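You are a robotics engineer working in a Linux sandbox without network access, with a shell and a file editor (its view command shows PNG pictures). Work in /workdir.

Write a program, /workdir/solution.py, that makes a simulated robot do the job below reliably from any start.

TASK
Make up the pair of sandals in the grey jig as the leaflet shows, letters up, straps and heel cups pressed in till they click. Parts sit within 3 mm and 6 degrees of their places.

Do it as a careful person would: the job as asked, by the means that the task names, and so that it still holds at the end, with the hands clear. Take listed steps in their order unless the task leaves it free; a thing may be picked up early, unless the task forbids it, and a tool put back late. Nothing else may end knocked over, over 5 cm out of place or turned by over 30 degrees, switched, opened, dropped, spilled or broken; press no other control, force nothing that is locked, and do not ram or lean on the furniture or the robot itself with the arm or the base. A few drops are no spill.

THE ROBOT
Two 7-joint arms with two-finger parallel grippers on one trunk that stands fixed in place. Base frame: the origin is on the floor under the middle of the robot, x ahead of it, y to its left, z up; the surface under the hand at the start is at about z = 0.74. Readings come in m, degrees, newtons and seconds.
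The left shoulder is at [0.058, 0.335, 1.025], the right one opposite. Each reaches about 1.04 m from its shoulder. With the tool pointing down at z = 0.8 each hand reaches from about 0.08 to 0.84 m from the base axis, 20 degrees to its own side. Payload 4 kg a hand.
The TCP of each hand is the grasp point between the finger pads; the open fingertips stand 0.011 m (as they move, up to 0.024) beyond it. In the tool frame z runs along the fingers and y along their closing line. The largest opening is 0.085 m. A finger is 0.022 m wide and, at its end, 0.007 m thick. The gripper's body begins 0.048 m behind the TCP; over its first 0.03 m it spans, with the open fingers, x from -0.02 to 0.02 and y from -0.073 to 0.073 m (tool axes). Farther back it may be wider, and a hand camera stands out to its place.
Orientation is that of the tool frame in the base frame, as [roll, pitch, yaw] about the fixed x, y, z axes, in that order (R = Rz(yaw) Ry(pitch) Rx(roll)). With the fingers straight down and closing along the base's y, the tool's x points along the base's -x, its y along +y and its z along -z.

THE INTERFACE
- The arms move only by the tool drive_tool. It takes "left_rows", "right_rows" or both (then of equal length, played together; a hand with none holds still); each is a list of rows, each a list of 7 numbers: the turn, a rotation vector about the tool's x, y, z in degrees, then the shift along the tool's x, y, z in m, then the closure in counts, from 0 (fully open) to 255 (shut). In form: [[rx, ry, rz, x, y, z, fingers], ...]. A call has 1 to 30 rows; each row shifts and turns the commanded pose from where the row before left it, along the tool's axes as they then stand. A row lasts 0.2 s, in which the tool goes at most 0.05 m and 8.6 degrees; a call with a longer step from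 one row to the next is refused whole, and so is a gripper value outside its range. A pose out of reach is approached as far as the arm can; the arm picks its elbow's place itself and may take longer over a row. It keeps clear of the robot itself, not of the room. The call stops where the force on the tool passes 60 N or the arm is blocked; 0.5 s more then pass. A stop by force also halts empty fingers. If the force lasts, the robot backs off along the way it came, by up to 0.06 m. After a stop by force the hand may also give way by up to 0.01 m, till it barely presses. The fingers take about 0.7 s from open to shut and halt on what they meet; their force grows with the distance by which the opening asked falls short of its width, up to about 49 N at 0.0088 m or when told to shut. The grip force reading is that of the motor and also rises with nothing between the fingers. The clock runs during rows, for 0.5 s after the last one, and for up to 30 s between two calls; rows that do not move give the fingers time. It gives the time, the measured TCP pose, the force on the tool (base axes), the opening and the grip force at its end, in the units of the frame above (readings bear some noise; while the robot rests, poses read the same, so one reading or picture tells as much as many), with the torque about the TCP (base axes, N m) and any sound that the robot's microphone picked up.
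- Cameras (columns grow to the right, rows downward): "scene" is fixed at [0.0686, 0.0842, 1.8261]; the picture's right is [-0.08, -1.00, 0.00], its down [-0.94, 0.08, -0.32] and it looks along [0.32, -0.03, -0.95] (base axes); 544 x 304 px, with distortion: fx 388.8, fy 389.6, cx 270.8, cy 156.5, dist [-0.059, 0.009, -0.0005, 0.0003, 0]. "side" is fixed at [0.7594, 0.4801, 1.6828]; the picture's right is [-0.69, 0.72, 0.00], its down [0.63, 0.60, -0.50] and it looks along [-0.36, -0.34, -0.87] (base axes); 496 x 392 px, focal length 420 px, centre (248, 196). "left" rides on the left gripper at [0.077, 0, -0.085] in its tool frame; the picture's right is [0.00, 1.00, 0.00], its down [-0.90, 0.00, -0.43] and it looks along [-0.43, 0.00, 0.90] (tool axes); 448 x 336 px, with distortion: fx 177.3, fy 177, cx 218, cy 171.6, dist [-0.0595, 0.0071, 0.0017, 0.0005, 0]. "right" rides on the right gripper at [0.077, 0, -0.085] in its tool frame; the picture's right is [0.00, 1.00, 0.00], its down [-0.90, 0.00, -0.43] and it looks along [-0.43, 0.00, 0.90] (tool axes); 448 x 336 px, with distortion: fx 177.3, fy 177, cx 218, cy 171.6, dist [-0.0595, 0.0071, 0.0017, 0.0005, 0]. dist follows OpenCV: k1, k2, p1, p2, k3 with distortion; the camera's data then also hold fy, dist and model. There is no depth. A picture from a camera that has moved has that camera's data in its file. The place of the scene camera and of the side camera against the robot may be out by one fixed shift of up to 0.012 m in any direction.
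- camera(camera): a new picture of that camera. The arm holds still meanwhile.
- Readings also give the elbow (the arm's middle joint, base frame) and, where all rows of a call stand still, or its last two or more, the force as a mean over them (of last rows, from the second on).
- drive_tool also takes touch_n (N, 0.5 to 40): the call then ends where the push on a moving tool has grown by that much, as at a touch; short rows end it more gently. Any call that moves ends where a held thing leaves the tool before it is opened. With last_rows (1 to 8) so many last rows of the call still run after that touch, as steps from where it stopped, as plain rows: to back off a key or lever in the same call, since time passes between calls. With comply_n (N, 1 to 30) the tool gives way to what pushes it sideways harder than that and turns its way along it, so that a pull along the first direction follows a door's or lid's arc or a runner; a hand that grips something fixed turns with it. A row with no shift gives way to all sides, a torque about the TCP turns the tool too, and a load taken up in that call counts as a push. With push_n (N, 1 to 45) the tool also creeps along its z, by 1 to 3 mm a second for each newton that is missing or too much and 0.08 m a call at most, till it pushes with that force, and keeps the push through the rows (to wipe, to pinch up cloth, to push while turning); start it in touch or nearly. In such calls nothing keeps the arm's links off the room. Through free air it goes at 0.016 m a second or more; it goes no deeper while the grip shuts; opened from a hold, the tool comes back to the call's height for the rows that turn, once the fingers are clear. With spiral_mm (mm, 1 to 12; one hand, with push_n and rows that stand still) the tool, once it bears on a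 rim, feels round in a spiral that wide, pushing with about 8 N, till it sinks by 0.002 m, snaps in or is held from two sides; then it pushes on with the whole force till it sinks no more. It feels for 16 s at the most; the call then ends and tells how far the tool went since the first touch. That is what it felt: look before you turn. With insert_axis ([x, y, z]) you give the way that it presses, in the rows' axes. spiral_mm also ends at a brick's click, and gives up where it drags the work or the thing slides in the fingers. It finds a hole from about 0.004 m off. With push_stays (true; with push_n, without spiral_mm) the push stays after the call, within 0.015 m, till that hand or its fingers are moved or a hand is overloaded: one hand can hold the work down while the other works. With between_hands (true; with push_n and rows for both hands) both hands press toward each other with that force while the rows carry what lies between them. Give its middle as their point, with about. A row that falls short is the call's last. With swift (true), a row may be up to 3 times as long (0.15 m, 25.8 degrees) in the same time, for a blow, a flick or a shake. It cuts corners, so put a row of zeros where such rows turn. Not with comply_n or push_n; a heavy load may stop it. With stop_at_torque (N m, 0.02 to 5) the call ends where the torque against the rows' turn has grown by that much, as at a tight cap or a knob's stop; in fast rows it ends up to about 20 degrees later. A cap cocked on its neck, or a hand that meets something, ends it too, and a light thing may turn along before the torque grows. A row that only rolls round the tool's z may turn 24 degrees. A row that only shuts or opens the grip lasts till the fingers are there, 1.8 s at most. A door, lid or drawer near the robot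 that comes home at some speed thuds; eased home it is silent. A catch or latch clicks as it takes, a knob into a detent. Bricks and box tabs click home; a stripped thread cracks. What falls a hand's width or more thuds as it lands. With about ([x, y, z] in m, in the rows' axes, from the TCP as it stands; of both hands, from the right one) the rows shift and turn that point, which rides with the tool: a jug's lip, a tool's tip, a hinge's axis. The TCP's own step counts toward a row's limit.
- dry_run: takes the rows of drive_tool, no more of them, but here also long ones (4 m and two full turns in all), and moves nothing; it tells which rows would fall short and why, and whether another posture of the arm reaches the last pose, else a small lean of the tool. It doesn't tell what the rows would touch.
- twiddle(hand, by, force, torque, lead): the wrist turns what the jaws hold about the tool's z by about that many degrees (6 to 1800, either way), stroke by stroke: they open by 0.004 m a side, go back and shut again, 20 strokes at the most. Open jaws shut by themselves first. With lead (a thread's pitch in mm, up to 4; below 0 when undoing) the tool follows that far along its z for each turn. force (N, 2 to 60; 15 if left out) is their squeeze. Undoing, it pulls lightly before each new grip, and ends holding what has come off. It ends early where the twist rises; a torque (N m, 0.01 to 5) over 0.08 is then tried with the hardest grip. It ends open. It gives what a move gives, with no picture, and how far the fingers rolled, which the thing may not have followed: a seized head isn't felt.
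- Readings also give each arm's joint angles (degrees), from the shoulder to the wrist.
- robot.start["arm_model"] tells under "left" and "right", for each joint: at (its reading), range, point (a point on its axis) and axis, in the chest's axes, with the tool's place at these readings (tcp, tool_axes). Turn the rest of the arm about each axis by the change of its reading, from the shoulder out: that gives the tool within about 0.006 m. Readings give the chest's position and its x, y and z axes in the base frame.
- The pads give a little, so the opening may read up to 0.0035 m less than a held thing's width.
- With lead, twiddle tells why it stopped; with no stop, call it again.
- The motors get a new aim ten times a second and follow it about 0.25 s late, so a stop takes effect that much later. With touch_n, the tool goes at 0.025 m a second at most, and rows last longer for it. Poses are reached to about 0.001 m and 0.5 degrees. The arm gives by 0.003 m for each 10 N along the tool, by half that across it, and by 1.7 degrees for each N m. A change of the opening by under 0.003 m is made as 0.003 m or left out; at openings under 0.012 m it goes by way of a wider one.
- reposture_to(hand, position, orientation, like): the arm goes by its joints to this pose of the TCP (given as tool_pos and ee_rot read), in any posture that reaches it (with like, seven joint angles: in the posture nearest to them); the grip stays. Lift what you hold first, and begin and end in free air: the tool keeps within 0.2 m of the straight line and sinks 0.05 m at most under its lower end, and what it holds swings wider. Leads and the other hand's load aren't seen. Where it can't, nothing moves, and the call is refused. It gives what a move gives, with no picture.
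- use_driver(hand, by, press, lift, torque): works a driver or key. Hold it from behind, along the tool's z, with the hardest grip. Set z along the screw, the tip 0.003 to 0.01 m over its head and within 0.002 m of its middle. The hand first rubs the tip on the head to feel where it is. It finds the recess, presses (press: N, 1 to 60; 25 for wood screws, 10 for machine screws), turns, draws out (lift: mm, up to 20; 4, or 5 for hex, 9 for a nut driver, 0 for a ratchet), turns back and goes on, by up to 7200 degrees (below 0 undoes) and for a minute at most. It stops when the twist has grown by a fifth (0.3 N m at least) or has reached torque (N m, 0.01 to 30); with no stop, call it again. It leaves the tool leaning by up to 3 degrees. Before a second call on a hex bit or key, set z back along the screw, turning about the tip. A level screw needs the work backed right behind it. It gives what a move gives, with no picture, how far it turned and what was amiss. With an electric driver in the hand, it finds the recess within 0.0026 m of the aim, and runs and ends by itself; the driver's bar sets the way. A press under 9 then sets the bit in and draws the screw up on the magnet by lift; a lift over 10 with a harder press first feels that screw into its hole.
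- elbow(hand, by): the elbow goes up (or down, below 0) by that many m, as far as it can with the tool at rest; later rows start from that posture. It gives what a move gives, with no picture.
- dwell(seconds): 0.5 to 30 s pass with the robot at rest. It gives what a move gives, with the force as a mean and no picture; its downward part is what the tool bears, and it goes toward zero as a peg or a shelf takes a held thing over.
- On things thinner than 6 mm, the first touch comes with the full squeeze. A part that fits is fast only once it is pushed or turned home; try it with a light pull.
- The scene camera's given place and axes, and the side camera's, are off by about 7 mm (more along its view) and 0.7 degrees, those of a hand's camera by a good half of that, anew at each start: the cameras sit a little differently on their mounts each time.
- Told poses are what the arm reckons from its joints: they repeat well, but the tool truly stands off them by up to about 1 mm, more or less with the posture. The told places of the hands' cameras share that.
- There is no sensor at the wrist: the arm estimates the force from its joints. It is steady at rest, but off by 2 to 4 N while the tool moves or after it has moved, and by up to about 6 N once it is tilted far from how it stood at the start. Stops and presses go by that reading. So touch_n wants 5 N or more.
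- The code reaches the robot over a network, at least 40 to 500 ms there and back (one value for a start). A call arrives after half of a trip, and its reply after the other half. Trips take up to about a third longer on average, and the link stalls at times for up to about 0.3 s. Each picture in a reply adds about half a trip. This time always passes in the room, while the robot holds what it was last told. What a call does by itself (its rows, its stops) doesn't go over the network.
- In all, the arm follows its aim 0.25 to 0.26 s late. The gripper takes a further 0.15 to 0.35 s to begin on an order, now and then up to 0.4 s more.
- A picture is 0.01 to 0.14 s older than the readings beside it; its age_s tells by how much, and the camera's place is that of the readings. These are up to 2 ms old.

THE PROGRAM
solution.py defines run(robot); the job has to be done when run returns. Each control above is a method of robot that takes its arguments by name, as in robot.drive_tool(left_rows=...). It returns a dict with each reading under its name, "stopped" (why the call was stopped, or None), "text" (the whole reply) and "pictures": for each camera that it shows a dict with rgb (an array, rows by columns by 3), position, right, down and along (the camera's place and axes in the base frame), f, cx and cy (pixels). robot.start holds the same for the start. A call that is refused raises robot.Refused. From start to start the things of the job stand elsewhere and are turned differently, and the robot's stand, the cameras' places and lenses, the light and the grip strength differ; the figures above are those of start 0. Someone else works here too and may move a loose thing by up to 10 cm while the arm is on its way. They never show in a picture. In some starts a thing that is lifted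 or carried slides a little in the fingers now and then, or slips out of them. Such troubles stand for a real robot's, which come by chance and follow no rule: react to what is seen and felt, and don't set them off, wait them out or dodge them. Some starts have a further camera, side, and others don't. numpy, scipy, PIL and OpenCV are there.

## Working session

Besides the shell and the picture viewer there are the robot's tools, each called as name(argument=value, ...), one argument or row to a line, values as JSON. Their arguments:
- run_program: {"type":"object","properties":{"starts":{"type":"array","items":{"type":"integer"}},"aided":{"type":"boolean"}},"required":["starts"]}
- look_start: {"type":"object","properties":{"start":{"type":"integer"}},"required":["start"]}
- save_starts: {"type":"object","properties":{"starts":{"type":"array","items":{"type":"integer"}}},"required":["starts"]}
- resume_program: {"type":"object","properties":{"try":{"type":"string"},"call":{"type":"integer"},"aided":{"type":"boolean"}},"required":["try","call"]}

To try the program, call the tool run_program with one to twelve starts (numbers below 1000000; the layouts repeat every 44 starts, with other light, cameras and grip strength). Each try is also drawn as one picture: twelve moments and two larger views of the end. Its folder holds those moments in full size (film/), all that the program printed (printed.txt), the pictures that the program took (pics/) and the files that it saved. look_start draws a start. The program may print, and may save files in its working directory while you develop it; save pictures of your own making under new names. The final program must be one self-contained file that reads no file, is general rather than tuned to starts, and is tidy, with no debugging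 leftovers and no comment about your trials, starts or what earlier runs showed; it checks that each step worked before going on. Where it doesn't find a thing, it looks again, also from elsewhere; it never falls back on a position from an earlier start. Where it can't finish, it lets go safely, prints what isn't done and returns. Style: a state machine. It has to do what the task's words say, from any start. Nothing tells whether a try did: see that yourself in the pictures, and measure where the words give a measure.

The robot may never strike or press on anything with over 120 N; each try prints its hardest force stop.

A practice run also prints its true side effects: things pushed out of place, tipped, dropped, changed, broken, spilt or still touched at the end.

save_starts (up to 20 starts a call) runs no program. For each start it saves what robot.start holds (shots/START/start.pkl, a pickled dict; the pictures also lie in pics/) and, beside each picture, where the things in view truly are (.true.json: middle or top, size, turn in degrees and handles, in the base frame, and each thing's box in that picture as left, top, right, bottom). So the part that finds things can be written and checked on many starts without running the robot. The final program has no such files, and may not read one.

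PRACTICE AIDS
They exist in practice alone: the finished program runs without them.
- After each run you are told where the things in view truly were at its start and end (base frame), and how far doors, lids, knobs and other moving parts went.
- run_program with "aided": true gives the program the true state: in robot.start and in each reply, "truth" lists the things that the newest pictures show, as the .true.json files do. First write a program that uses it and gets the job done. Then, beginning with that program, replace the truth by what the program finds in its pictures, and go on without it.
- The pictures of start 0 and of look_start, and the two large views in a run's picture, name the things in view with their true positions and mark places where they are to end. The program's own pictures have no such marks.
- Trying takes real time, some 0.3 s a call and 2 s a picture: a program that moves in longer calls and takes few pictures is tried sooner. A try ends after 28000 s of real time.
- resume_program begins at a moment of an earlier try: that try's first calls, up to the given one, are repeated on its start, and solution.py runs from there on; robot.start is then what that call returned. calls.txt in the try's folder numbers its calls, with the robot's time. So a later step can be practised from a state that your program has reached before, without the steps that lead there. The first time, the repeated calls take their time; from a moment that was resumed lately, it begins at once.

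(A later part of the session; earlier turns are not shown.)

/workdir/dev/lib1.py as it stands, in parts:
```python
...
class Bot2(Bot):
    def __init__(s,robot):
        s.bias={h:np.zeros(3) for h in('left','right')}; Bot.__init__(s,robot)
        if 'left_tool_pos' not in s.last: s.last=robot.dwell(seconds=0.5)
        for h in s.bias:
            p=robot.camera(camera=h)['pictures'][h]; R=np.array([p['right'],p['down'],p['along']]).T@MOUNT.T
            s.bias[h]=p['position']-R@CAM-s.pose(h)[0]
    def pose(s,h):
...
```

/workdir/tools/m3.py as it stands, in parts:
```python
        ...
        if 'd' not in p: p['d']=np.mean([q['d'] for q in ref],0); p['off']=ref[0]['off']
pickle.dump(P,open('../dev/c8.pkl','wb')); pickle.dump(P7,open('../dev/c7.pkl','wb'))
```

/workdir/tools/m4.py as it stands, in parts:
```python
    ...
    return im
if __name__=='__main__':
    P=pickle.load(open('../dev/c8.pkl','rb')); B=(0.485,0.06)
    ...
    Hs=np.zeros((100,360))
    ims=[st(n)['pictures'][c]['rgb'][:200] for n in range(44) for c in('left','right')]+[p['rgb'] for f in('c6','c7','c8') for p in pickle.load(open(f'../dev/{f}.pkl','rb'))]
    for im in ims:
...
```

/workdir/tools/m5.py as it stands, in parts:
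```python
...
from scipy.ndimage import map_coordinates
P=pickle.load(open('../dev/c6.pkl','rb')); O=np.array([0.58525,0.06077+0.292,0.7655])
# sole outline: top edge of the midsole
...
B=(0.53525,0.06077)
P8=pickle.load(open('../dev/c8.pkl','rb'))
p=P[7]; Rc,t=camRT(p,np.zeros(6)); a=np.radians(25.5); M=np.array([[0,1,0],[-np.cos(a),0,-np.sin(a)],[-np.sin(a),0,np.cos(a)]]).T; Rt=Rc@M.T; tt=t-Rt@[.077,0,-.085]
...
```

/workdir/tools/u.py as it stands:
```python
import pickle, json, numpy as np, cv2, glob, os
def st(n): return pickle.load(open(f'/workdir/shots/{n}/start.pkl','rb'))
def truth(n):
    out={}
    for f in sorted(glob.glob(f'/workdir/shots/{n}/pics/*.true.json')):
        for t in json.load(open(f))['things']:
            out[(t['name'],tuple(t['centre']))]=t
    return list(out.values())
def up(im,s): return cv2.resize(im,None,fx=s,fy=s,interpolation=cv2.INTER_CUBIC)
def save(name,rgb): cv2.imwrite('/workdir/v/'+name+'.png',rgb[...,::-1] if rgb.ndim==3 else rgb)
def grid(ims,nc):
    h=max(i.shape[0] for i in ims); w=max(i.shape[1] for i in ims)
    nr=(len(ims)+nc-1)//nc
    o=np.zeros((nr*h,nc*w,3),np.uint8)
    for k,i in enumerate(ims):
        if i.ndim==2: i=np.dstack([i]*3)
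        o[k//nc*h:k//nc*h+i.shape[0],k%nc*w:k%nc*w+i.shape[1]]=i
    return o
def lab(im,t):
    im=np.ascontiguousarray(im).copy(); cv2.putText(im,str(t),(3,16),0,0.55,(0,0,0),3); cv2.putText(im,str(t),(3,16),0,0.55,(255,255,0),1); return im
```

View /workdir/v/a.png

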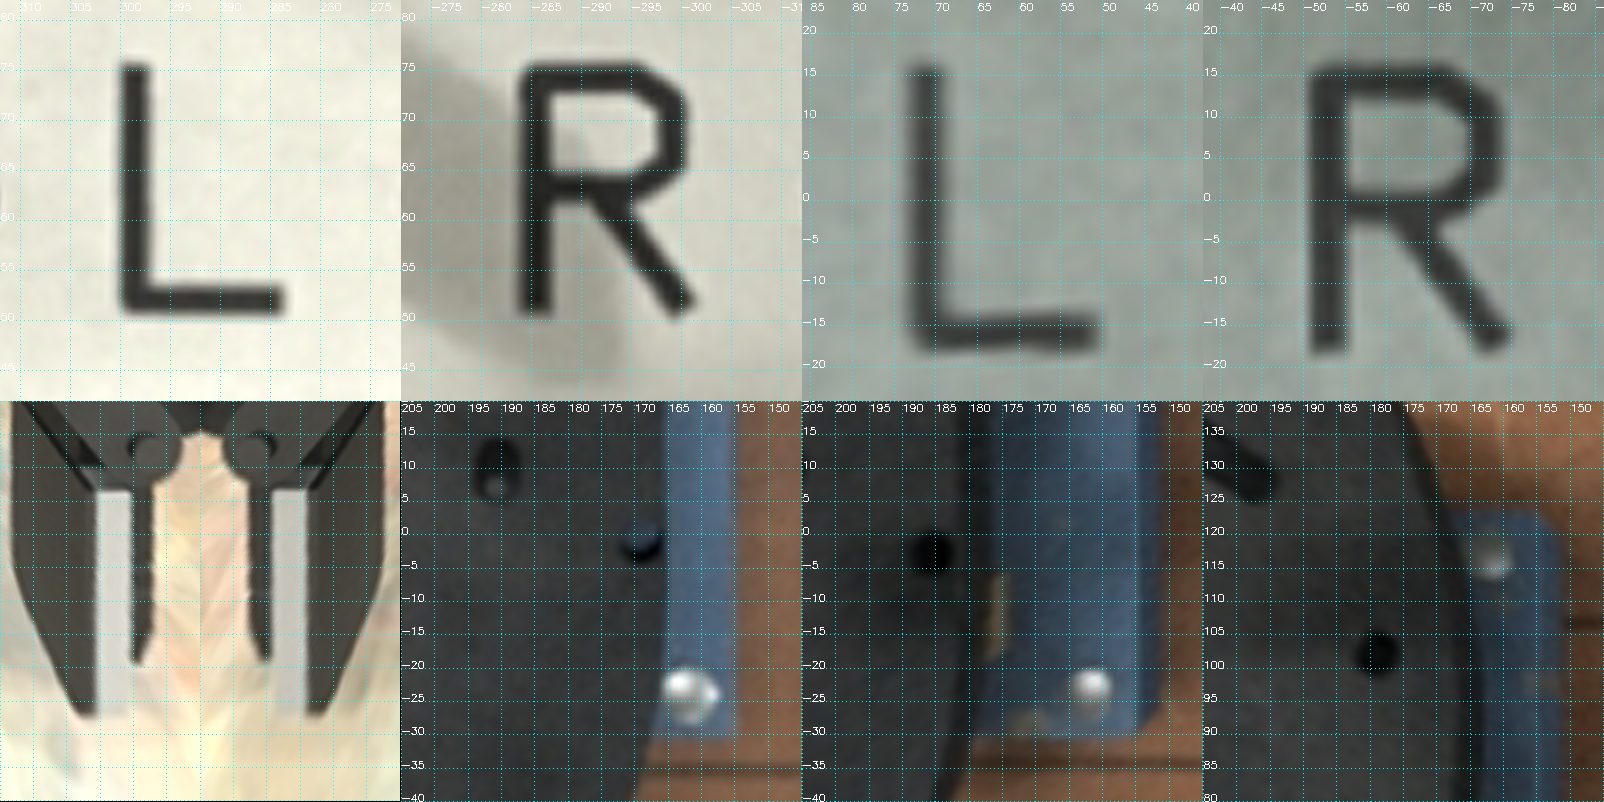

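```bash
cd /workdir; mkdir -p src
cat > src/00_head.py <<'E'
"""Makes up the pair of sandals in the jig, step by step as the leaflet shows.

The hand cameras find the bench and fit a model of each part to their pictures. A planner
picks a grasp that is clear of the surroundings both where the part lies and where it goes;
a part that cannot be fitted from where it lies is first laid down afresh. A state machine
(class Job) runs the steps and checks each of them. Lengths are in mm, angles in degrees.
"""
import itertools
from dataclasses import dataclass
from functools import cached_property, lru_cache

import cv2
import numpy as np
from scipy.interpolate import CubicSpline
from scipy.spatial import ConvexHull
from scipy.spatial.transform import Rotation

HANDS = ("left", "right")
SIDE = {"left": 1, "right": -1}
X, Y, Z = np.eye(3)


# ---------------------------------------------------------------- geometry

def shift(*offset):
    """The pose that only shifts, by a vector or by x, y, z."""
    pose = np.eye(4)
    pose[:3, 3] = np.ravel(offset)
    return pose


def turn(axis, degrees=1.0):
    """The pose that only turns, by the rotation vector axis * degrees."""
    pose = np.eye(4)
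    pose[:3, :3] = cv2.Rodrigues(np.radians(degrees) * np.asarray(axis, float))[0]
    return pose


def frame(x, y, z, origin):
    pose = np.eye(4)
    pose[:3] = np.column_stack([x, y, z, origin])
    return pose


def inverse(pose):
    return np.linalg.inv(pose)


def moved(pose, points):
    return np.asarray(points) @ pose[:3, :3].T + pose[:3, 3]


def unit(vectors):
    return vectors / (np.linalg.norm(vectors, axis=-1, keepdims=True) + 1e-12)


def length(vectors):
    return np.linalg.norm(vectors, axis=-1)


def angle_between(a, b):
    return np.degrees(np.arccos(np.clip(np.dot(a, b), -1, 1)))


def rotation_vector(pose):
    return Rotation.from_matrix(pose[:3, :3]).as_rotvec(degrees=True)


def nudged(pose, step, pivot):
    """The pose turned by step[:3] about the pivot and shifted by step[3:]."""
    return shift(pivot + step[3:]) @ turn(step[:3]) @ shift(-pivot) @ pose


def wrapped(degrees):
    return (degrees + 180) % 360 - 180


def box(xs, ys, zs):
    """An upright box as its lowest and its highest corner."""
    return np.sort(np.array([xs, ys, zs], float).T, axis=0)


def corners(limits):
    return np.array(list(itertools.product(*limits.T)))


def ring(x, y, z, radius, count=12):
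    angles = np.linspace(0, 2 * np.pi, count, endpoint=False)
    return np.column_stack([x + radius * np.cos(angles), y + radius * np.sin(angles), np.full(count, z)])


def thinned(points, pitch):
    """One of the points from each cell of a grid."""
    return points[np.unique(np.floor(points / pitch), axis=0, return_index=True)[1]]


def behind_boxes(eye, points, boxes):
    """Which of the points the boxes hide from the eye."""
    rays = points - eye
    crossings = (boxes[None] - eye) / np.where(rays == 0, 1e-9, rays)[:, None, None]
    enter, leave = crossings.min(axis=2).max(axis=2), crossings.max(axis=2).min(axis=2)
    return ((enter < leave) & (leave > 0) & (enter < 1)).any(axis=1)


E
cat > src/10_shapes.py <<'E'
# ---------------------------------------------------------------- shapes of the things

def marks_along(path, face=Z, contrast=0, pitch=4.0):
    """Edge marks along a path on a face, as rows of point, outward direction, face normal and
    contrast. Outward is to the right of the path; contrast is 1 where the outside is the
    brighter side, -1 where it is the darker one and 0 where it is just another colour."""
    path = np.asarray(path, float)
    run = np.r_[0, np.cumsum(length(np.diff(path, axis=0)))]
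    count = max(1, round(run[-1] / pitch))
    stations = (np.arange(count) + 0.5) * run[-1] / count
    leg = np.searchsorted(run, stations) - 1
    along = unit(path[leg + 1] - path[leg])
    points = path[leg] + along * (stations - run[leg])[:, None]
    return np.column_stack([points, np.cross(along, face), np.tile([*face, contrast], (count, 1))])


def hole_marks(x, y, z, radius, count=8, contrast=1):
    return np.column_stack([ring(x, y, z, radius, count), ring(0, 0, 0, 1, count),
                            np.tile([*Z, contrast], (count, 1))])


def rim_marks(limits, pitch):
    (x0, y0, _), (x1, y1, z) = limits
    return marks_along([(x0, y0, z), (x1, y0, z), (x1, y1, z), (x0, y1, z), (x0, y0, z)], pitch=pitch)


GLYPHS = {"left": [[(0.5, 0.3), (-0.4, 0.3)], [(-0.5, 0.2), (-0.5, -0.3)]],
          "right": [[(-0.5, 0.3), (-0.1, 0.3)], [(0.1, 0.3), (0.4, 0.3)], [(0.5, 0.2), (0.5, -0.12)],
                    [(0.34, -0.32), (0.16, -0.32)], [(0, 0.2), (0, 0.1)], [(-0.16, -0.09), (-0.5, -0.34)]]}


def letter_marks(side, centre, height, stroke, contrast):
    marks = []
    for line in GLYPHS[side]:
        ends = centre + height * np.column_stack([line, (0, 0)])
        for path in (ends, ends[::-1]):
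            edge = marks_along(path, contrast=contrast, pitch=height / 10)
            edge[:, :3] += edge[:, 3:6] * stroke / 2
            marks.append(edge)
    return np.vstack(marks)


class Shape:
    """A rigid thing: convex pieces, and either the colour that shows its outline or edge marks."""

    def __init__(self, pieces, colour=None, marks=None):
        self.pieces, self.colour, self.marks = pieces, colour, marks
        self.vertices = np.vstack(pieces)
        self.starts = np.cumsum([0] + [len(piece) for piece in pieces])
        self.centre = (self.vertices.min(axis=0) + self.vertices.max(axis=0)) / 2
        self.radius = length(self.vertices - self.centre).max()

    @cached_property
    def cloud(self):
        """Points all over the surface."""
        points = []
        for piece in self.pieces:
            for a, b, c in piece[ConvexHull(piece).simplices]:
                steps = int(max(length(b - a), length(c - a), length(c - b)) / 1.5) + 1
                i, j = np.tril_indices(steps + 1)
                points.append(a + np.outer(i - j, b - a) / steps + np.outer(j, c - a) / steps)
        return thinned(np.vstack(points), 1.5)


PEG_LENGTH = 17.7
PEG_RADIUS = 2.2


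def peg(x, y):
    return np.vstack([ring(x, y, 0, PEG_RADIUS, 10), ring(x, y, 3 - PEG_LENGTH, PEG_RADIUS, 10),
                      ring(x, y, -PEG_LENGTH, 0.7, 10)])


def mirrored_spline(half, count):
    """Points and directions of a curve through rows that begin with y, and their mirror images."""
    half = np.array(half, float)
    other = half[-2::-1].copy()
    other[:, 0] *= -1
    curve = CubicSpline(np.linspace(0, 1, 2 * len(half) - 1), np.vstack([half, other]))
    stations = np.linspace(0, 1, count)
    return curve(stations), curve(stations, 1)


class Strap(Shape):
    """An arch over y with z up and the origin between the undersides of its two collars."""
    BAND, THICKNESS = 14.0, 3.0

    def __init__(self, colour, arch):
        points, slopes = mirrored_spline(arch, 21)
        self.line = np.insert(points, 0, 0, axis=1)
        self.normals = unit(np.cross(np.insert(slopes, 0, 0, axis=1), X))
        self.span = arch[0][0]
        sections = [[point + normal * self.THICKNESS * a + X * self.BAND * b
                     for a in (-0.5, 0.5) for b in (-0.5, 0.5)]
                    for point, normal in zip(self.line, self.normals)]
        pieces = [np.array(a + b) for a, b in zip(sections, sections[1:])]
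        for y in (-self.span, self.span):
            pieces += [corners(box((-7, 7), (y - 3.5, y + 3.5), (0, 3.5))), peg(0, y)]
        super().__init__(pieces, colour)


class Cup(Shape):
    """A wall that is open toward x, with the origin under its rim between the two front pegs."""
    THICKNESS = 3.0
    PEGS = ((0, 18.75), (0, -18.75), (-40.5, 0))

    def __init__(self, foot, rim):
        edges = []
        for half in (foot, rim):
            points, slopes = (rows[:, [1, 0, 2]] for rows in mirrored_spline(half, 23))
            normals = unit(np.cross(slopes, Z))
            edges += [points + normals * self.THICKNESS / 2, points - normals * self.THICKNESS / 2]
        self.sections, self.normals = np.stack(edges, axis=1), normals
        pieces = [np.vstack(pair) for pair in zip(self.sections, self.sections[1:])]
        for x, y in self.PEGS:
            pieces += [np.vstack([ring(x, y, 0, 3.5, 8), ring(x, y, 3, 3.5, 8)]), peg(x, y)]
        super().__init__(pieces, "green")


class Cushion(Shape):
    """A disc about z with the origin in its middle."""

    def __init__(self):
        rings = [ring(0, 0, z, radius, 24) for z, radius in ((-5, 11), (-4, 12), (4, 12), (5, 11))]
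        super().__init__([np.vstack(rings)], "orange")


class Sole(Shape):
    """One layer, toe toward x, with the origin under its middle."""
    # x, outer edge and inner edge of a left sole
    OUTLINE = ((-92.5, 4.5, -4.5), (-91, 8.9, -8.9), (-89, 11.6, -11.6), (-85, 14.7, -14.7),
               (-79, 17.7, -17.6), (-71, 20.4, -20.1), (-59, 23.2, -21.9), (-44, 26.3, -22.6),
               (-29, 29.2, -22.2), (-19, 30.9, -22.7), (-9, 32.3, -24.0), (1, 33.7, -27.1),
               (11, 34.9, -31.1), (21, 35.0, -33.6), (31, 34.0, -34.6), (41, 32.4, -34.8),
               (51, 29.6, -34.1), (61, 25.6, -32.0), (71, 19.9, -29.1), (79, 14.9, -26.0),
               (86, 8.7, -21.9), (90, 4.0, -18.5), (92.5, -1.5, -12.5))
    PEG_HOLES = ((46, 24.5), (13, 23.45), (-20, 18.5), (-44, 18.75))
    DOWELS = ((-33, 0), (68, -9))
    CUSHION_HOLE = -63

    def __init__(self, side, layer, thickness):
        self.layer, self.thickness = layer, thickness
        sign, top = SIDE[side], thickness
        self.outline = np.array([(x, *sorted((sign * a, sign * b))) for x, a, b in self.OUTLINE])
        pieces = [np.array([(x, y, z) for x, *ys in pair for y in ys for z in (0, top)])
                  for pair in zip(self.outline, self.outline[1:])]
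        path = [(x, low, top) for x, low, _ in self.outline]
        path += [(x, high, top) for x, _, high in self.outline[::-1]]
        upper = marks_along(path + path[:1])
        lower = np.column_stack([upper[:, :3] - Z * top, np.tile(-Z, (len(upper), 1)), upper[:, 3:6], upper[:, 9]])
        black = layer == "outsole"
        self.letter = letter_marks(side, np.array([14, 0, top]), 22, 4 if black else 3, -1 if black else 1)
        marks = [upper, lower, self.letter]
        if black:
            pieces += [np.vstack([ring(x, sign * y, z, 2.5, 6) for z in (top, 19)]) for x, y in self.DOWELS]
        else:
            marks += [hole_marks(x, s * y, top, 2.65) for x, y in self.PEG_HOLES for s in (1, -1)]
            marks += [hole_marks(-84.5, 0, top, 2.65)] + [hole_marks(x, sign * y, top, 3) for x, y in self.DOWELS]
        if layer == "footbed":
            marks.append(hole_marks(self.CUSHION_HOLE, 0, top, 12.4, 16, 0))
        super().__init__(pieces, marks=np.vstack(marks))


SHAPES = {
    "cushion": Cushion(),
    "red strap": Strap("red", [(24.5, 2), (24.4, 9), (21.5, 16), (15.5, 21.3), (8, 24), (0, 24.8)]),
    "yellow strap": Strap("yellow", [(23.45, 2), (24.5, 11), (23, 20), (17.5, 28), (9, 32.5), (0, 33.8)]),
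    "blue strap": Strap("blue", [(18.5, 2), (21, 13), (21.5, 24), (17.5, 34), (9.5, 40.5), (0, 42.8)]),
    "heel cup": Cup([(19, 4, 0), (19, -8, 0), (17.5, -20, 0), (14, -31, 0), (8, -38.5, 0), (0, -40.5, 0)],
                    [(20, 4, 14), (21, -8, 19), (19.5, -21, 24), (16, -33, 28), (9, -41, 30), (0, -43.5, 30)]),
}
LAYERS = {"outsole": (12, 6), "midsole": (18, 6), "footbed": (24, 8)}  # height in the jig, thickness
SHAPES.update({f"{side} {layer}": Sole(side, layer, thickness)
               for side in HANDS for layer, (_, thickness) in LAYERS.items()})

# The bench, with the origin on its top under the middle of the jig and x toward the leaflet.
SANDAL_Y = 62.0
SANDAL_TOP = 32.0
JIG = box((-115, 115), (-125, 125), (0, 12))
HOLDERS = [box((-150, -74), (s * 152, s * 432), (0, 15)) for s in (1, -1)]
RACKS = [box((-30, 122), (s * 155, s * 429), (0, 8)) for s in (1, -1)]
RESTS = [box((x - 6, x + 6), (s * y - 15, s * y + 15), (0, 20))
         for x in (-6, 98) for y in (190, 292, 394) for s in (1, -1)]
PINS = [box((x - 4, x + 4), (s * y - 4, s * y + 4), (0, 24)) for s in (1, -1)
        for x, y in ((97, 47.5), (58.5, 25), (55.5, 95), (-68, 36.5), (-68, 88.5), (-97, 62))]
FIXTURES = np.array([JIG] + HOLDERS + RACKS + RESTS + PINS)
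BENCH_TOP = box((-183, 175), (-467, 467), (-20, 0))
WORK_AREA = box((-230, 215), (-560, 570), (-25, 110))
LEAFLET = box((175, 420), (-265, 175), (0, 260))
LEAFLET_SLOPE = 1.5
BENCH = Shape([corners(limits) for limits in FIXTURES], marks=np.vstack(
    [rim_marks(JIG, 6)] + [rim_marks(limits, 8) for limits in HOLDERS + RACKS]
    + [letter_marks(side, np.array([0, SIDE[side] * SANDAL_Y, 12]), 30, 4, 1) for side in HANDS]))

# The gripper, in the tool frame.
OPEN = 85.0
PAD_HALF_WIDTH, PAD_LENGTH = 11.0, 37.0
CAMERA_MOUNT = shift(77, 0, -85) @ turn(Y, -25.5) @ turn(Z, 90)


def fingertip(opening):
    """How far the fingertips stand beyond the tool's centre point at this opening."""
    return np.sqrt(57.5 ** 2 - (opening / 2 - 5.5) ** 2) - 35.0


def gripper_boxes(opening):
    """The boxes that make up the hand; the first four are the fingertips."""
    tip, half = fingertip(opening), opening / 2
    fingers = [((-11, 11), (half, half + 7.5), (tip - 38, tip)),
               ((-8, 8), (half, half + 13), (tip - 38, tip - 5)),
               ((-19.5, 19.5), (half, half + 16), (tip - 56, tip - 38)),
               ((-14, 14), (half, half + 33), (tip - 62, tip - 38)),
               ((-19.5, 19.5), (half * 0.55, half / 2 + 57), (-95, tip - 56))]
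    boxes = [box(xs, np.multiply(ys, s), zs) for xs, ys, zs in fingers for s in (1, -1)]
    return np.array(boxes + [box((-20, 20), (-42, 42), (-100, -48)), box((-38, 38), (-38, 38), (-260, -98)),
                             box((-53, -24), (-18, 18), (-123, -84)), box((55, 105), (-22, 22), (-120, -76)),
                             box((0, 88), (-47, 47), (-172, -138)), box((-55, 55), (-55, 55), (-360, -260))])


def pad_shape(opening):
    """The light grey sides of the two fingertips, which face the hand's camera."""
    tip, marks = fingertip(opening), []
    for s in (1, -1):
        low, high = sorted((s * (opening / 2 + 2.0), s * (opening / 2 + 7.3)))
        path = [(11, low, tip - 10), (11, low, tip - 33.8), (11, high, tip - 33.8), (11, high, tip - 10)]
        marks += [marks_along(leg, X, -1, 1.5) for leg in zip(path, path[1:])]
    return Shape([corners(limits) for limits in gripper_boxes(opening)[:2]], marks=np.vstack(marks))


E
cat > src/20_vision.py <<'E'
# ---------------------------------------------------------------- pictures

# Hue (rising from, to, falling from, to) and saturation (rising from, to) of each colour.
COLOURS = {"red": ((-25, -12, 10, 20), (0.25, 0.55)), "orange": ((12, 18, 27, 31), (0.54, 0.68)),
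           "yellow": ((31, 39, 54, 66), (0.42, 0.66)), "green": ((85, 120, 160, 180), (0.22, 0.44)),
           "blue": ((195, 208, 235, 250), (0.40, 0.60))}
JIG_TINT = np.array([0.97, 1.03, 1.0])


def likeness(rgb, colour):
    """How well each pixel of a float picture has the colour, from 0 to 1."""
    hue, saturation, value = cv2.split(cv2.cvtColor(rgb, cv2.COLOR_RGB2HSV))
    hues, saturations = COLOURS[colour]
    return np.minimum.reduce([np.interp((hue + 60) % 360 - 60, hues, (0, 1, 1, 0)),
                              np.interp(saturation, saturations, (0, 1)), np.interp(value, (0.06, 0.14), (0, 1))])


class Camera:
    """What has been learnt about one hand's camera: its true mount and its colour balance."""

    def __init__(self):
        self.mount = CAMERA_MOUNT
        self.gains = np.ones(3, np.float32)


@dataclass
class Edges:
    """Points on a shape's edges, how their pictures move across the edge as they move (px per mm),
    and how far off the edge was seen (px, nan where none was)."""
    points: np.ndarray
    slopes: np.ndarray
    gaps: np.ndarray

    @staticmethod
    def joined(many):
        return Edges(*(np.concatenate(column) for column in zip(*((e.points, e.slopes, e.gaps) for e in many))))

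    def jacobian(self, pivot):
        return np.hstack([np.radians(np.cross(self.points - pivot, self.slopes)), self.slopes])

    def support(self, within=1.2):
        """The share of the points whose edge is seen where it should be."""
        return np.sum(np.abs(self.gaps) < within) / max(len(self.gaps), 12)


class View:
    """One picture of a hand's camera."""

    def __init__(self, picture, camera, opening):
        self.camera, self.opening, self.raw = camera, opening, np.asarray(picture["rgb"])
        told = frame(picture["right"], picture["down"], picture["along"], 1000 * np.array(picture["position"]))
        told[:3, :3] = Rotation.from_matrix(told[:3, :3]).as_matrix()
        self.tool = told @ inverse(CAMERA_MOUNT)
        self.focal = np.array([picture["f"], picture.get("fy", picture["f"])])
        self.middle = np.array([picture["cx"], picture["cy"]]) - 0.5
        self.lens = np.array(picture.get("dist", np.zeros(5)), float)
        self.size = np.array(self.raw.shape[1::-1])

    @property
    def pose(self):
        return self.tool @ self.camera.mount

    @property
    def eye(self):
        return self.pose[:3, 3]

    @cached_property
    def rgb(self):
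        return cv2.GaussianBlur(self.raw.astype(np.float32) / 255, (0, 0), 0.5)

    def mask(self, colour):
        return (likeness(self.rgb * self.camera.gains, colour) > 0.5).astype(np.uint8)

    def sample(self, pixels):
        pixels = np.clip(pixels, -9, 9999).astype(np.float32)
        colours = cv2.remap(self.rgb, pixels, None, cv2.INTER_CUBIC, borderMode=cv2.BORDER_REPLICATE)
        return np.maximum(colours, 0) * self.camera.gains

    def distortion(self, flat):
        k1, k2, p1, p2, k3 = self.lens
        x, y = flat[..., 0], flat[..., 1]
        r = x * x + y * y
        radial = r * (k1 + r * (k2 + r * k3))
        return np.stack([x * radial + 2 * p1 * x * y + p2 * (r + 2 * x * x),
                         y * radial + 2 * p2 * x * y + p1 * (r + 2 * y * y)], axis=-1)

    def project(self, points):
        local = moved(inverse(self.pose), points)
        flat = np.clip(local[..., :2] / np.maximum(local[..., 2:], 1), -3, 3)
        return (flat + self.distortion(flat)) * self.focal + self.middle

    def rays(self, pixels):
        seen = flat = (np.asarray(pixels) - self.middle) / self.focal
        for _ in range(8):
            flat = seen - self.distortion(flat)
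        return unit(np.insert(flat, 2, 1, axis=-1) @ self.pose[:3, :3].T)

    def in_picture(self, points):
        pixels = self.project(points)
        return np.all((pixels > 2) & (pixels < self.size - 3), axis=-1)

    def sees(self, points, screens=()):
        """Which points are in the picture and hidden neither by the hand nor by the screens,
        each of which is a pose with boxes."""
        seen = self.in_picture(points)
        for pose, boxes in [(self.tool, gripper_boxes(self.opening)[:11]), *screens]:
            back = inverse(pose)
            seen[seen] = ~behind_boxes(moved(back, self.eye), moved(back, points[seen]), boxes)
        return seen

    def silhouette(self, shape, pose, zoom=1):
        """The shape's mask, its vertices in that mask, and the sides of its pieces' outlines."""
        pixels = (self.project(moved(pose, shape.vertices)) * zoom).astype(np.float32)
        fixed = np.round(pixels * 16).astype(np.int32)
        mask, sides = np.zeros(self.size[::-1] * zoom, np.uint8), []
        for first, end in zip(shape.starts, shape.starts[1:]):
            hull = (first + cv2.convexHull(pixels[first:end], returnPoints=False)[:, 0]).tolist()
            cv2.fillConvexPoly(mask, fixed[hull], 1, shift=4)
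            sides += zip(hull, hull[1:] + hull[:1])
        return mask, pixels, np.array(sides)

    def outline(self, shape, pose):
        """Points on the shape's outline, and the outward directions there in the picture."""
        zoom = 3
        mask, pixels, sides = self.silhouette(shape, pose, zoom)
        run = np.r_[0, np.cumsum(length(pixels[sides[:, 1]] - pixels[sides[:, 0]]))]
        stations = np.arange(0.5, run[-1], max(1.5 * zoom, run[-1] / 1500))
        side = np.searchsorted(run, stations) - 1
        share = ((stations - run[side]) / (run[side + 1] - run[side]))[:, None]
        a, b = sides[side].T
        along = pixels[b] - pixels[a]
        normals = unit(along[:, ::-1] * (1, -1))
        free = np.ones(len(a), bool)
        for step in (0.7, 2.0):
            probe = np.round(pixels[a] + share * along + normals * step * zoom).astype(int)
            free &= mask[tuple(np.clip(probe, 0, self.size * zoom - 1).T[::-1])] == 0
        points = shape.vertices[a] + share * (shape.vertices[b] - shape.vertices[a])
        return moved(pose, points[free]), normals[free]

    def facing_marks(self, marks, pose):
        """The marks that face the camera: points, outward directions in the picture, contrasts."""
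        points = moved(pose, marks[:, :3])
        outward, face = marks[:, 3:6] @ pose[:3, :3].T, marks[:, 6:9] @ pose[:3, :3].T
        along = self.project(points + 0.5 * np.cross(outward, face)) - self.project(points)
        facing = np.sum(unit(self.eye - points) * face, axis=1) > 0.2
        return points[facing], unit(along[:, ::-1] * (1, -1))[facing], marks[facing, 9]

    def edges(self, shape, pose, reach, screens=(), on_hand=False):
        """Looks for the shape's edges within reach (px) of where the pose puts them."""
        if shape.colour:
            points, normals = self.outline(shape, pose)
            contrast = np.zeros(len(points))
        else:
            points, normals, contrast = self.facing_marks(shape.marks, pose)
        seen = self.in_picture(points) if on_hand else self.sees(points, screens)
        points, normals, contrast = points[seen], normals[seen], contrast[seen, None]
        if not len(points):
            return Edges(points, points, np.zeros(0))
        steps = np.arange(-reach - 1, reach + 1.1, 0.5)
        colours = self.sample(self.project(points)[:, None] + normals[:, None] * steps[:, None])
        if shape.colour:
            gaps = colour_ends(likeness(colours, shape.colour), steps)
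        else:
            gaps = steepest_changes(colours, contrast, steps)
        local = moved(inverse(self.pose), points)
        slopes = np.column_stack([normals, -np.sum(normals * local[:, :2], axis=1) / local[:, 2]])
        return Edges(points, (slopes * self.focal[0] / local[:, 2:]) @ self.pose[:3, :3].T, gaps)


def colour_ends(profiles, steps):
    """For each profile of likeness, the nearest step at which the colour ends."""
    inner, outer = profiles[:, :-1], profiles[:, 1:]
    places = steps[:-1] + 0.5 * (inner - 0.5) / np.maximum(inner - outer, 1e-6)
    places = np.where((inner >= 0.5) & (outer < 0.5), places, np.inf)
    nearest = places[np.arange(len(places)), np.abs(places).argmin(axis=1)]
    return np.where(np.isfinite(nearest), nearest, np.nan)


def steepest_changes(colours, contrast, steps):
    """For each profile of colours, the step of the clearest nearby edge with that contrast."""
    change = np.gradient(colours, axis=1) / (colours.mean(axis=(1, 2), keepdims=True) + 0.08)
    brightness = change.mean(axis=2)
    tint = length(change - brightness[..., None])
    strength = np.where(contrast == 0, np.hypot(brightness, 1.5 * tint), contrast * brightness)
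    before, here, after = strength[:, :-2], strength[:, 1:-1], strength[:, 2:]
    peaks = (here >= before) & (here > after) & (here > 0.02)
    merit = peaks * np.sqrt(np.abs(here)) * np.exp(-(steps[1:-1] / steps[-1]) ** 2)
    best = np.arange(len(merit)), merit.argmax(axis=1)
    bend = np.minimum(before[best] - 2 * here[best] + after[best], -1e-9)
    return np.where(peaks[best], steps[1:-1][best[1]] + 0.25 * (before[best] - after[best]) / bend, np.nan)


def robust_step(jacobian, gaps, scale, stiffness, strain=0.0):
    """The least-squares step that closes the gaps, with little regard for those far beyond the
    scale, against springs of that stiffness that already bear the strain."""
    found = np.isfinite(gaps)
    jacobian, gaps, step = jacobian[found], gaps[found], np.zeros(jacobian.shape[1])
    for _ in range(4):
        weighted = jacobian.T / (1 + ((gaps - jacobian @ step) / scale) ** 2)
        step = np.linalg.solve(weighted @ jacobian + np.diag(stiffness), weighted @ gaps - stiffness * strain)
    return step


FREE = np.array([0.05, 0.05, 0.05, 0.3, 0.3, 0.3])
LEVEL = np.array([1e6, 1e6, 20, 2, 2, 10])
COARSE, FINE = (9, 7, 5, 4, 3), (3, 2, 2)


def fit(shape, pose, views, screens=(), reaches=COARSE + FINE, stiffness=FREE):
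    """Draws the shape's pose onto its edges in the views; gives the pose and those edges."""
    for reach in reaches:
        edges = Edges.joined([view.edges(shape, pose, reach, screens) for view in views])
        pivot = moved(pose, shape.centre)
        with_swelling = np.column_stack([edges.jacobian(pivot), np.ones(len(edges.gaps))])
        step = robust_step(with_swelling, edges.gaps, reach / 4, np.r_[stiffness, 10 if reach < 4 else 1e3])
        pose = nudged(pose, step[:6], pivot)
    return pose, Edges.joined([view.edges(shape, pose, 2, screens) for view in views])


def calibrate(camera, views, bench, screens=()):
    """Fits the camera's mount to the fingertips and, with it, the bench's pose to the fixtures."""
    stiffness = np.r_[np.full(3, 4.0), np.full(3, 0.2), 1e7, 1e7, np.full(4, 0.01)]
    for reach in (12, 9, 7, 5, 4, 3, 2, 2, 2):
        rows, gaps = [], []
        for view in views:
            axes = np.kron(np.eye(2), view.pose[:3, :3])
            pads = view.edges(pad_shape(view.opening), view.tool, reach + 2, on_hand=True)
            fixtures = view.edges(BENCH, bench, reach, screens)
            rows += [np.hstack([-pads.jacobian(view.eye) @ axes, np.zeros((len(pads.gaps), 6))]),
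                     np.hstack([-fixtures.jacobian(view.eye) @ axes, fixtures.jacobian(bench[:3, 3])])]
            gaps += [pads.gaps, fixtures.gaps]
        error = inverse(CAMERA_MOUNT) @ camera.mount
        strain = np.r_[rotation_vector(error), error[:3, 3], np.zeros(6)]
        step = robust_step(np.vstack(rows), np.concatenate(gaps), reach / 5, stiffness, strain)
        camera.mount = camera.mount @ shift(step[3:6]) @ turn(step[:3])
        bench = nudged(bench, step[6:], bench[:3, 3])
    return bench, Edges.joined([view.edges(BENCH, bench, 2, screens) for view in views]).support()


E
cat > tools/core.py <<'E'
import glob, pickle, sys, time
from u import *
exec(compile(''.join(open(f).read() for f in sorted(glob.glob('/workdir/src/*.py'))),'solution','exec'))
np.set_printoptions(suppress=True,linewidth=200,precision=2)
def truebench(n):
    o=[t['centre'] for t in truth(n%44) if 'outsole' in t['name']]; c=np.mean(o,0)*1000; return shift(c[0]-50,c[1],740)
def draw(view,items,zoom=3,crop=None,screens=()):
    im=up(view.raw,zoom).copy(); allp=[]
    for shape,pose in items:
        e=view.edges(shape,pose,2,screens,on_hand=len(shape.pieces)==2)
        px=(view.project(e.points)+.5)*zoom-.5; allp.append(px)
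        for p,g in zip(px,e.gaps): cv2.circle(im,(int(round(p[0])),int(round(p[1]))),1 if zoom>2 else 0,(0,255,255) if abs(g)<1.2 else (255,0,255),-1)
    if crop:
        c=(view.project(moved(items[0][1],items[0][0].centre))*zoom); im=cv2.getRectSubPix(im,(crop,crop),(float(round(c[0]))+.5,float(round(c[1]))+.5))
    return im[::-1,::-1]
E
cd tools; cat > t1.py <<'E'
from core import *
O=[];C=[]
for n in range(44):
    d=st(n); B=truebench(n)
    for h in HANDS:
        cam=Camera(); v=View(d['pictures'][h],cam,85.)
        b,s=calibrate(cam,[v],B); e=inverse(CAMERA_MOUNT)@cam.mount
        O.append(np.r_[rotation_vector(e),cam.mount[:3,3]-CAMERA_MOUNT[:3,3],(b-B)[:3,3],rotation_vector(b)[2],s,v.edges(pad_shape(85.),v.tool,2,on_hand=True).support(0.5)])
        def col(xs,ys,z):
            p=moved(b,np.array([(x,y,z) for x in np.linspace(*xs,9) for y in np.linspace(*ys,15)])); p=p[v.sees(p)]
            return np.median(v.sample(v.project(p)[None])[0],0) if len(p)>20 else np.full(3,np.nan)
        sg=SIDE[h]; C.append([col((-100,100),(-110,110),12),col((-178,-158),(-400,400),0),col((-145,-80),(sg*160,sg*420),15)])
        if n==3 and h=='left': save('a',draw(v,[(BENCH,b),(pad_shape(85.),v.tool)],3))
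O=np.array(O); print('median',np.median(O,0)); print('mean  ',O.mean(0)); print('sd    ',O.std(0)); print('min',O.min(0))
C=np.array(C,np.float32); C=C[np.isfinite(C).all((1,2))]; t=C[:,0]/C[:,0].mean(1,keepdims=True); print('tint',t.mean(0)*100,t.std(0)*100,C[:,0].mean(1).min(),C[:,0].mean(1).max())
for X_ in (C,C*(t.mean(0)/t)[:,None]):
    h=cv2.cvtColor(X_,cv2.COLOR_RGB2HSV); print(h[:,1:].mean(0).ravel(),h[:,1:].std(0).ravel(),h[:,1:].min(0).ravel(),h[:,1:].max(0).ravel())
E
time python3 t1.py
```

```text
median [-0.17 -0.08 -0.03 -0.6  -0.05  2.3   0.   -0.51  0.04  0.01  0.83  0.97]
mean   [-0.13 -0.09 -0.02 -0.82 -0.15  2.18  1.13 -0.68 -0.31  0.    0.83  0.88]
sd     [0.2  0.38 0.23 2.53 1.95 3.14 3.21 2.53 2.94 0.3  0.02 0.18]
min [-0.57 -0.86 -0.6  -7.82 -5.04 -5.88 -2.96 -9.   -9.08 -0.64  0.76  0.21]
tint [ 97.72 103.52  98.77] [2.6  0.82 2.63] 0.3286563 0.78956014
[23.67  0.49  0.53 41.91  0.3   0.68] [2.12 0.04 0.07 4.52 0.04 0.11] [13.43  0.39  0.28 30.52  0.16  0.32] [27.98  0.61  0.76 58.94  0.39  0.93]
[23.67  0.49  0.52 41.5   0.3   0.68] [1.77 0.03 0.07 2.37 0.02 0.1 ] [14.88  0.43  0.28 34.38  0.26  0.32] [27.    0.6   0.74 45.96  0.34  0.91]
real	0m6.144s
user	0m5.965s
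sys	0m0.156s
```

View /workdir/v/a.png

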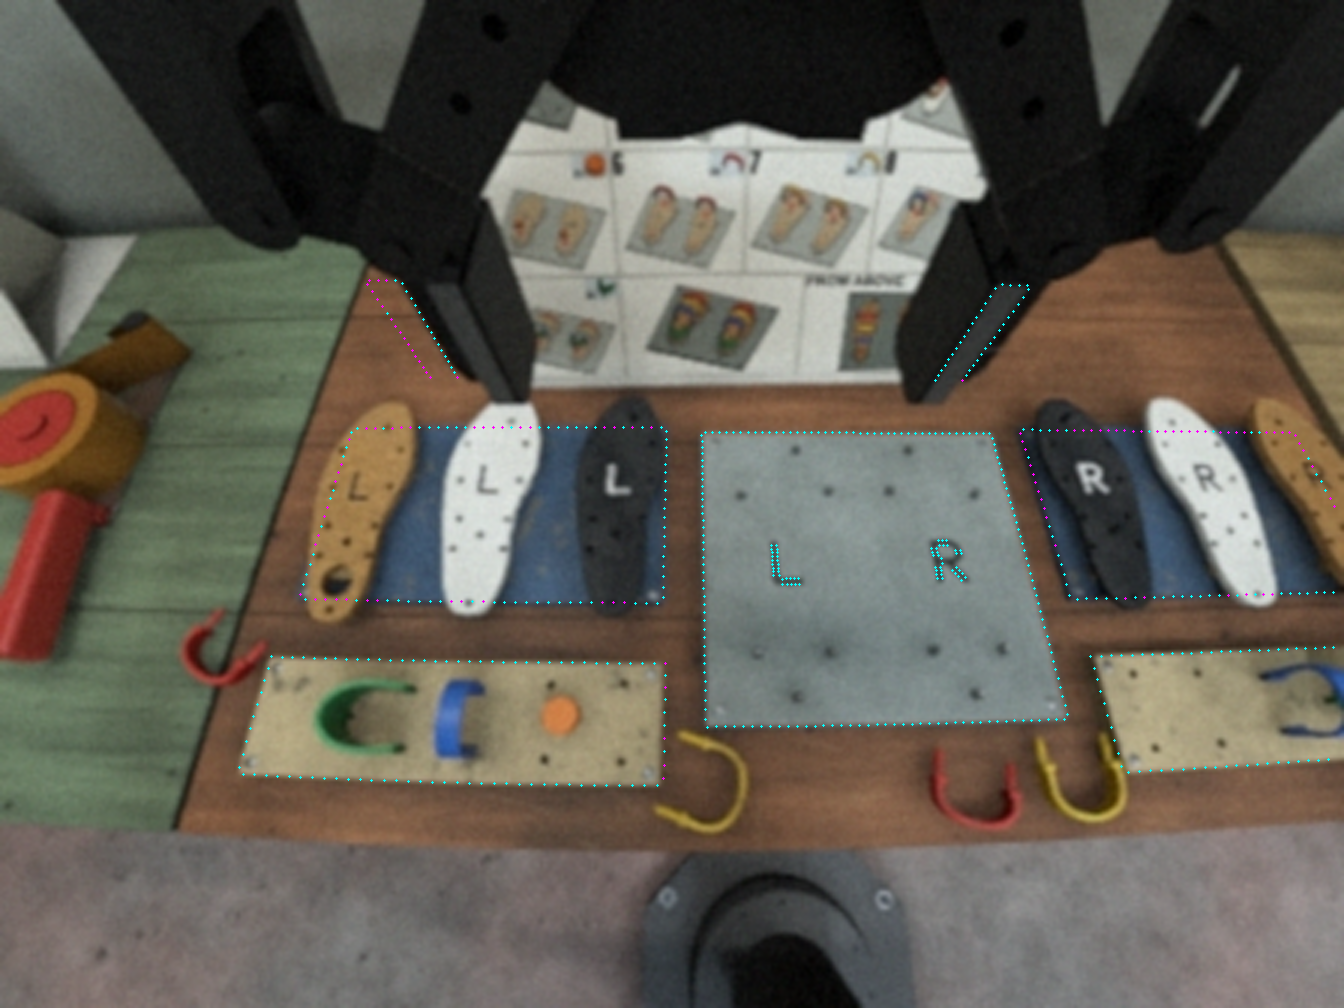

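```bash
cd /workdir; python3 - <<'E'
s=open('src/10_shapes.py').read()
s=s.replace("- 35.0\n","- 35.0 + 2.0\n") if False else s
s=s.replace("(opening / 2 - 5.5) ** 2) - 35.0","(opening / 2 - 5.5) ** 2) - 35.0")
s=s.replace("path = [(11, low, tip - 10), (11, low, tip - 33.8), (11, high, tip - 33.8), (11, high, tip - 10)]","path = [(11, low, tip - 10), (11, low, tip - 35.3), (11, high, tip - 35.3), (11, high, tip - 10)]")
open('src/10_shapes.py','w').write(s)
s=open('src/20_vision.py').read()
s=s.replace('''def calibrate(camera''','''def rough_mount(view):
    """The shift of the camera on its mount that best explains where the fingertips show."""
    marks = pad_shape(view.opening).marks
    offsets = np.array(list(itertools.product(np.arange(-8, 8.1, 0.8), repeat=3)))
    inside, outside = (view.sample(view.project(moved(view.tool, points - offsets[:, None]))).mean(axis=2)
                       for points in (marks[:, :3] - marks[:, 3:6], marks[:, :3] + marks[:, 3:6]))
    contrast = np.clip((inside - outside) / (inside + outside + 0.02), -0.1, 0.25)
    evenness = np.abs(inside / (np.median(inside, axis=1, keepdims=True) + 1e-3) - 1).clip(0, 1)
    return shift(offsets[(contrast - 0.1 * evenness).mean(axis=1).argmax()]) @ view.camera.mount


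def calibrate(camera''')
s=s.replace('''    for reach in (12, 9, 7, 5, 4, 3, 2, 2, 2):
''','''    camera.mount = rough_mount(views[0])
    for reach in (9, 7, 5, 4, 3, 2, 2, 2):
''').replace("view.tool, reach + 2, on_hand","view.tool, 3, on_hand")
s=s.replace("JIG_TINT = np.array([0.97, 1.03, 1.0])","JIG_TINT = np.array([0.977, 1.035, 0.988])")
open('src/20_vision.py','w').write(s)
E
cd tools; python3 t1.py | head -4; cat > t2.py <<'E'
from core import *
import copy
def load(files,B):
    P=[p for f in files for p in pickle.load(open(f,'rb'))]; cams={h:Camera() for h in HANDS}
    V=[View(p,cams[p['cam']],1000*p['pose_'+p['cam']][2]) for p in P]
    for v,p in zip(V,P): v.tag=p['tag']; v.hand=p['cam']; v.truth=p['truth']
    return V,cams
V6,c6=load(['../dev/c6.pkl'],0); V7,c7=load(['../dev/c7.pkl','../dev/c8.pkl'],0)
def cal(cam,vs,B):
    b,s=calibrate(cam,vs,B); e=inverse(CAMERA_MOUNT)@cam.mount
    if __name__=='__main__': print(rotation_vector(e),e[:3,3],(b-B)[:3,3],rotation_vector(b),s,np.nanstd(vs[0].edges(pad_shape(85),vs[0].tool,2,on_hand=True).gaps))
    return b
B6=cal(c6['left'],V6[:3],truebench(2)); B6=cal(c6['left'],V6[:7],truebench(2)); B6=cal(c6['left'],V6[:16],truebench(2))
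B7=cal(c7['left'],[V7[3]]+V7[32:38],truebench(0)); B8=cal(c7['right'],V7[38:41],truebench(0))
E
python3 t2.py
```

```text
median [-0.14 -0.09 -0.    0.49 -0.02  0.3  -0.3  -0.44  1.65 -0.03  0.83  0.97]
mean   [-0.13 -0.1  -0.    0.44 -0.12  0.15 -0.24 -0.63  1.68 -0.02  0.83  0.97]
sd     [0.2  0.38 0.22 2.62 2.34 4.   1.32 1.58 1.17 0.26 0.02 0.03]
min [-0.59 -0.81 -0.61 -6.37 -6.66 -8.77 -3.03 -4.2  -1.18 -0.6   0.76  0.83]
[0.51 0.43 0.41] [-1.98  1.85 -2.77] [-1.02  0.7  -1.42] [ 0.    0.   -0.14] 0.8522613065326633 0.19110552256716457
[0.5  0.43 0.38] [-2.02  1.84 -2.78] [-0.92  0.65 -1.31] [-0.   0.  -0.1] 0.8520384791571233 0.1939569192798476
[0.5  0.5  0.24] [-2.3   1.86 -2.73] [-0.9   0.36 -0.87] [0.   0.   0.06] 0.8040540540540541 0.19813622455924265
[-0.03 -0.07  0.42] [-1.73 -1.63  3.79] [1.28 1.59 1.63] [ 0.   -0.   -0.05] 0.729179518815546 0.12118075110686355
[-0.01 -0.51  0.12] [-1.71  2.53  3.48] [0.73 0.45 0.1 ] [ 0.    0.   -0.02] 0.8867521367521367 0.13062734875068346
```

```bash
cd /workdir/tools; cat > t3.py <<'E'
from t2 import *
for V,c,B in((V6[:1],c6['left'],B6),([V7[3]],c7['left'],B7),([V7[38]],c7['right'],B8)):
    v=V[0]; p=moved(B,np.array([(x,y,12) for x in np.linspace(-100,100,9) for y in np.linspace(-110,110,15)])); g=np.median(v.sample(v.project(p[v.sees(p)])[None])[0],0); c.gains=(JIG_TINT*g.mean()/g).astype(np.float32)
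def lying(B,c,heading,shape): return B@shift(c)@turn(Z,heading)@turn(Y,90)@shift(-shape.centre)
def best(shape,poses,views,B):
    r=[fit(shape,p,views,[(B,FIXTURES)]) for p in poses]; return max(r,key=lambda a:a[1].support())[0]
def vis(V,X_,d=260): return [v for v in V if v.sees(X_[None])[0] and length(v.eye-X_)<d]
def shapefit(make,par,fixed,groups,its=10):
    par=np.array(par,float); free=np.flatnonzero(~np.array(fixed,bool).ravel()); p0=par.copy()
    for it in range(its):
        sh=make(par); D=[]
        for k in free:
            q=par.copy(); q.ravel()[k]+=0.1; D.append((make(q).vertices-sh.vertices)/0.1)
        D=np.array(D); rows=[];gaps=[]; reach=5 if it<4 else 2
        for gi,g in enumerate(groups):
            e=Edges.joined([v.edges(sh,g[0],reach,g[2]) for v in g[1]]); loc=moved(inverse(g[0]),e.points)
            d=length(loc[:,None]-sh.vertices[None]); w=1/(d+.3)**4; w/=w.sum(1,keepdims=True)
            Js=np.einsum('nv,kvc,nc->nk',w,D,e.slopes@g[0][:3,:3],optimize=True); Jp=np.zeros((len(loc),6*len(groups))); Jp[:,6*gi:6*gi+6]=e.jacobian(moved(g[0],sh.centre))
            rows.append(np.c_[Js,Jp,np.ones(len(loc))]); gaps.append(e.gaps)
        s=robust_step(np.vstack(rows),np.concatenate(gaps),reach/4,np.r_[np.full(len(free),1.),np.full(6*len(groups),.1),1.])
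        par.ravel()[free]+=s[:len(free)]
        for gi,g in enumerate(groups): g[0]=nudged(g[0],s[len(free)+6*gi:][:6],moved(g[0],sh.centre))
    gp=np.concatenate(gaps); print(np.round(par,1).tolist(),'swell',s[-1].round(2),'sd',np.nanstd(gp).round(2),'found',np.isfinite(gp).mean().round(2),'size',np.ptp(sh.vertices,axis=0),[len(g[1]) for g in groups])
    return make(par)
ims=[]; fx=np.zeros((6,2)); fx[0]=1; fx[5,0]=1; S6=[(B6,FIXTURES)]; S7=[(B7,FIXTURES)];S8=[(B8,FIXTURES)]
def half(sh): return sh.line[0:11:2,1:]
sh=SHAPES['red strap']; G=[]
for B,c,V,S in((B6,(-146,36,7),V6,S6),(B6,(139,82,10),V6,S6),(B8,(-156,-98,7),V7[38:42],S8),(B8,(-113,-195,22),V7[47:],S8)):
    vs=vis(V,moved(B,c)); G.append([best(sh,[lying(B,c,a,sh) for a in range(0,360,20)],vs,B),vs,S])
sh=shapefit(lambda p:Strap('red',p),half(sh),fx,G); ims+=[draw(V6[16],[(sh,G[0][0])],4,400),draw(V6[10],[(sh,G[1][0])],4,400)]
sh=SHAPES['yellow strap']; G=[]
for B,c,V,S in((B6,(-186,282,7),V6,S6),(B6,(-108,-27,19),V6,S6)):
    vs=vis(V,moved(B,c)); G.append([best(sh,[lying(B,c,a,sh) for a in range(0,360,20)],vs,B),vs,S])
sh=shapefit(lambda p:Strap('yellow',p),half(sh),fx,G); ims+=[draw(V6[16],[(sh,G[1][0])],4,400)]
sh=SHAPES['blue strap']; G=[]
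for B,c,V,S in((B6,(-112,279,22),V6,S6),(B8,(-112,-280,22),V7[38:],S8)):
    vs=vis(V,moved(B,c)); G.append([best(sh,[B@shift(c)@turn(Z,90)],vs,B),vs,S])
sh=shapefit(lambda p:Strap('blue',p),half(sh),fx,G); ims+=[draw(V6[13],[(sh,G[0][0])],6,400)]; print([moved(inverse(B),g[0][:3,3]) for B,g in zip((B6,B8),G)])
sh=SHAPES['heel cup']; G=[]
for B,c,a,V,S in((B6,(-112,468,24),-103,V6,S6),(B8,(-112,-345,28),-90,V7[38:],S8),(B7,(-112,345,28),-90,V7[8:28],S7)):
    vs=[v for v in vis(V,moved(B,c))]; G.append([best(sh,[B@shift(c)@turn(Z,a)@shift(-sh.centre)],vs,B),vs,S])
par=np.array([sh.sections[:,:2].mean(1),sh.sections[:,2:].mean(1)]); par=np.array([[(19, 4, 0), (19, -8, 0), (17.5, -20, 0), (14, -31, 0), (8, -38.5, 0), (0, -40.5, 0)],[(20, 4, 14), (21, -8, 19), (19.5, -21, 24), (16, -33, 28), (9, -41, 30), (0, -43.5, 30)]]); fx=np.zeros(par.shape); fx[0,:,2]=1; fx[:,5,0]=1; fx[:,1:4,1]=1; fx[:,4,0]=1
sh=shapefit(lambda p:Cup(*p),par,fx,G,14); ims+=[draw(V6[i],[(sh,G[0][0])],4,400) for i in(18,20,22,15)]; print([(moved(inverse(B),g[0][:3,3]),rotation_vector(g[0])) for B,g in zip((B6,B8,B7),G)])
save('a',grid(ims,4))
E
time python3 t3.py
```

```text
[[24.5, 2.0], [25.1, 8.3], [22.9, 14.7], [17.6, 19.4], [10.0, 22.2], [0.0, 23.2]] swell 0.53 sd 0.86 found 0.96 size [14.   56.   42.37] [1, 2, 4, 5]
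[[23.4, 2.0], [24.1, 11.8], [22.6, 18.7], [17.7, 26.2], [9.6, 30.9], [0.0, 32.4]] swell 0.21 sd 0.88 found 0.98 size [14.   53.9  51.65] [4, 4]
[[18.5, 2.0], [21.3, 17.0], [21.3, 26.8], [17.7, 34.4], [10.1, 39.5], [0.0, 40.6]] swell -1.28 sd 0.67 found 0.76 size [14.   46.34 59.79] [8, 10]
[array([-111.58,  278.53,   23.88]), array([-112.41, -281.8 ,   22.89])]
[[[20.8, 3.2, 0.0], [20.8, -8.0, 0.0], [20.3, -20.0, 0.0], [15.5, -31.0, 0.0], [8.0, -38.2, 0.0], [0.0, -39.4, 0.0]], [[18.8, 3.4, 13.5], [20.1, -8.0, 19.3], [19.4, -21.0, 24.6], [14.4, -33.0, 27.6], [9.0, -37.3, 29.1], [0.0, -40.7, 29.6]]] swell -0.0 sd 0.87 found 0.92 size [47.5  44.83 47.4 ] [7, 5, 2]
[(array([-115.85,  448.52,   19.53]), array([  -1.75,   -0.91, -103.21])), (array([-112.96, -366.08,   22.88]), array([ -3.48,   2.55, -88.95])), (array([-114.08,  324.85,   17.38]), array([  2.25,   1.96, -89.53]))]
real	0m18.074s
user	0m21.163s
sys	0m0.492s
```

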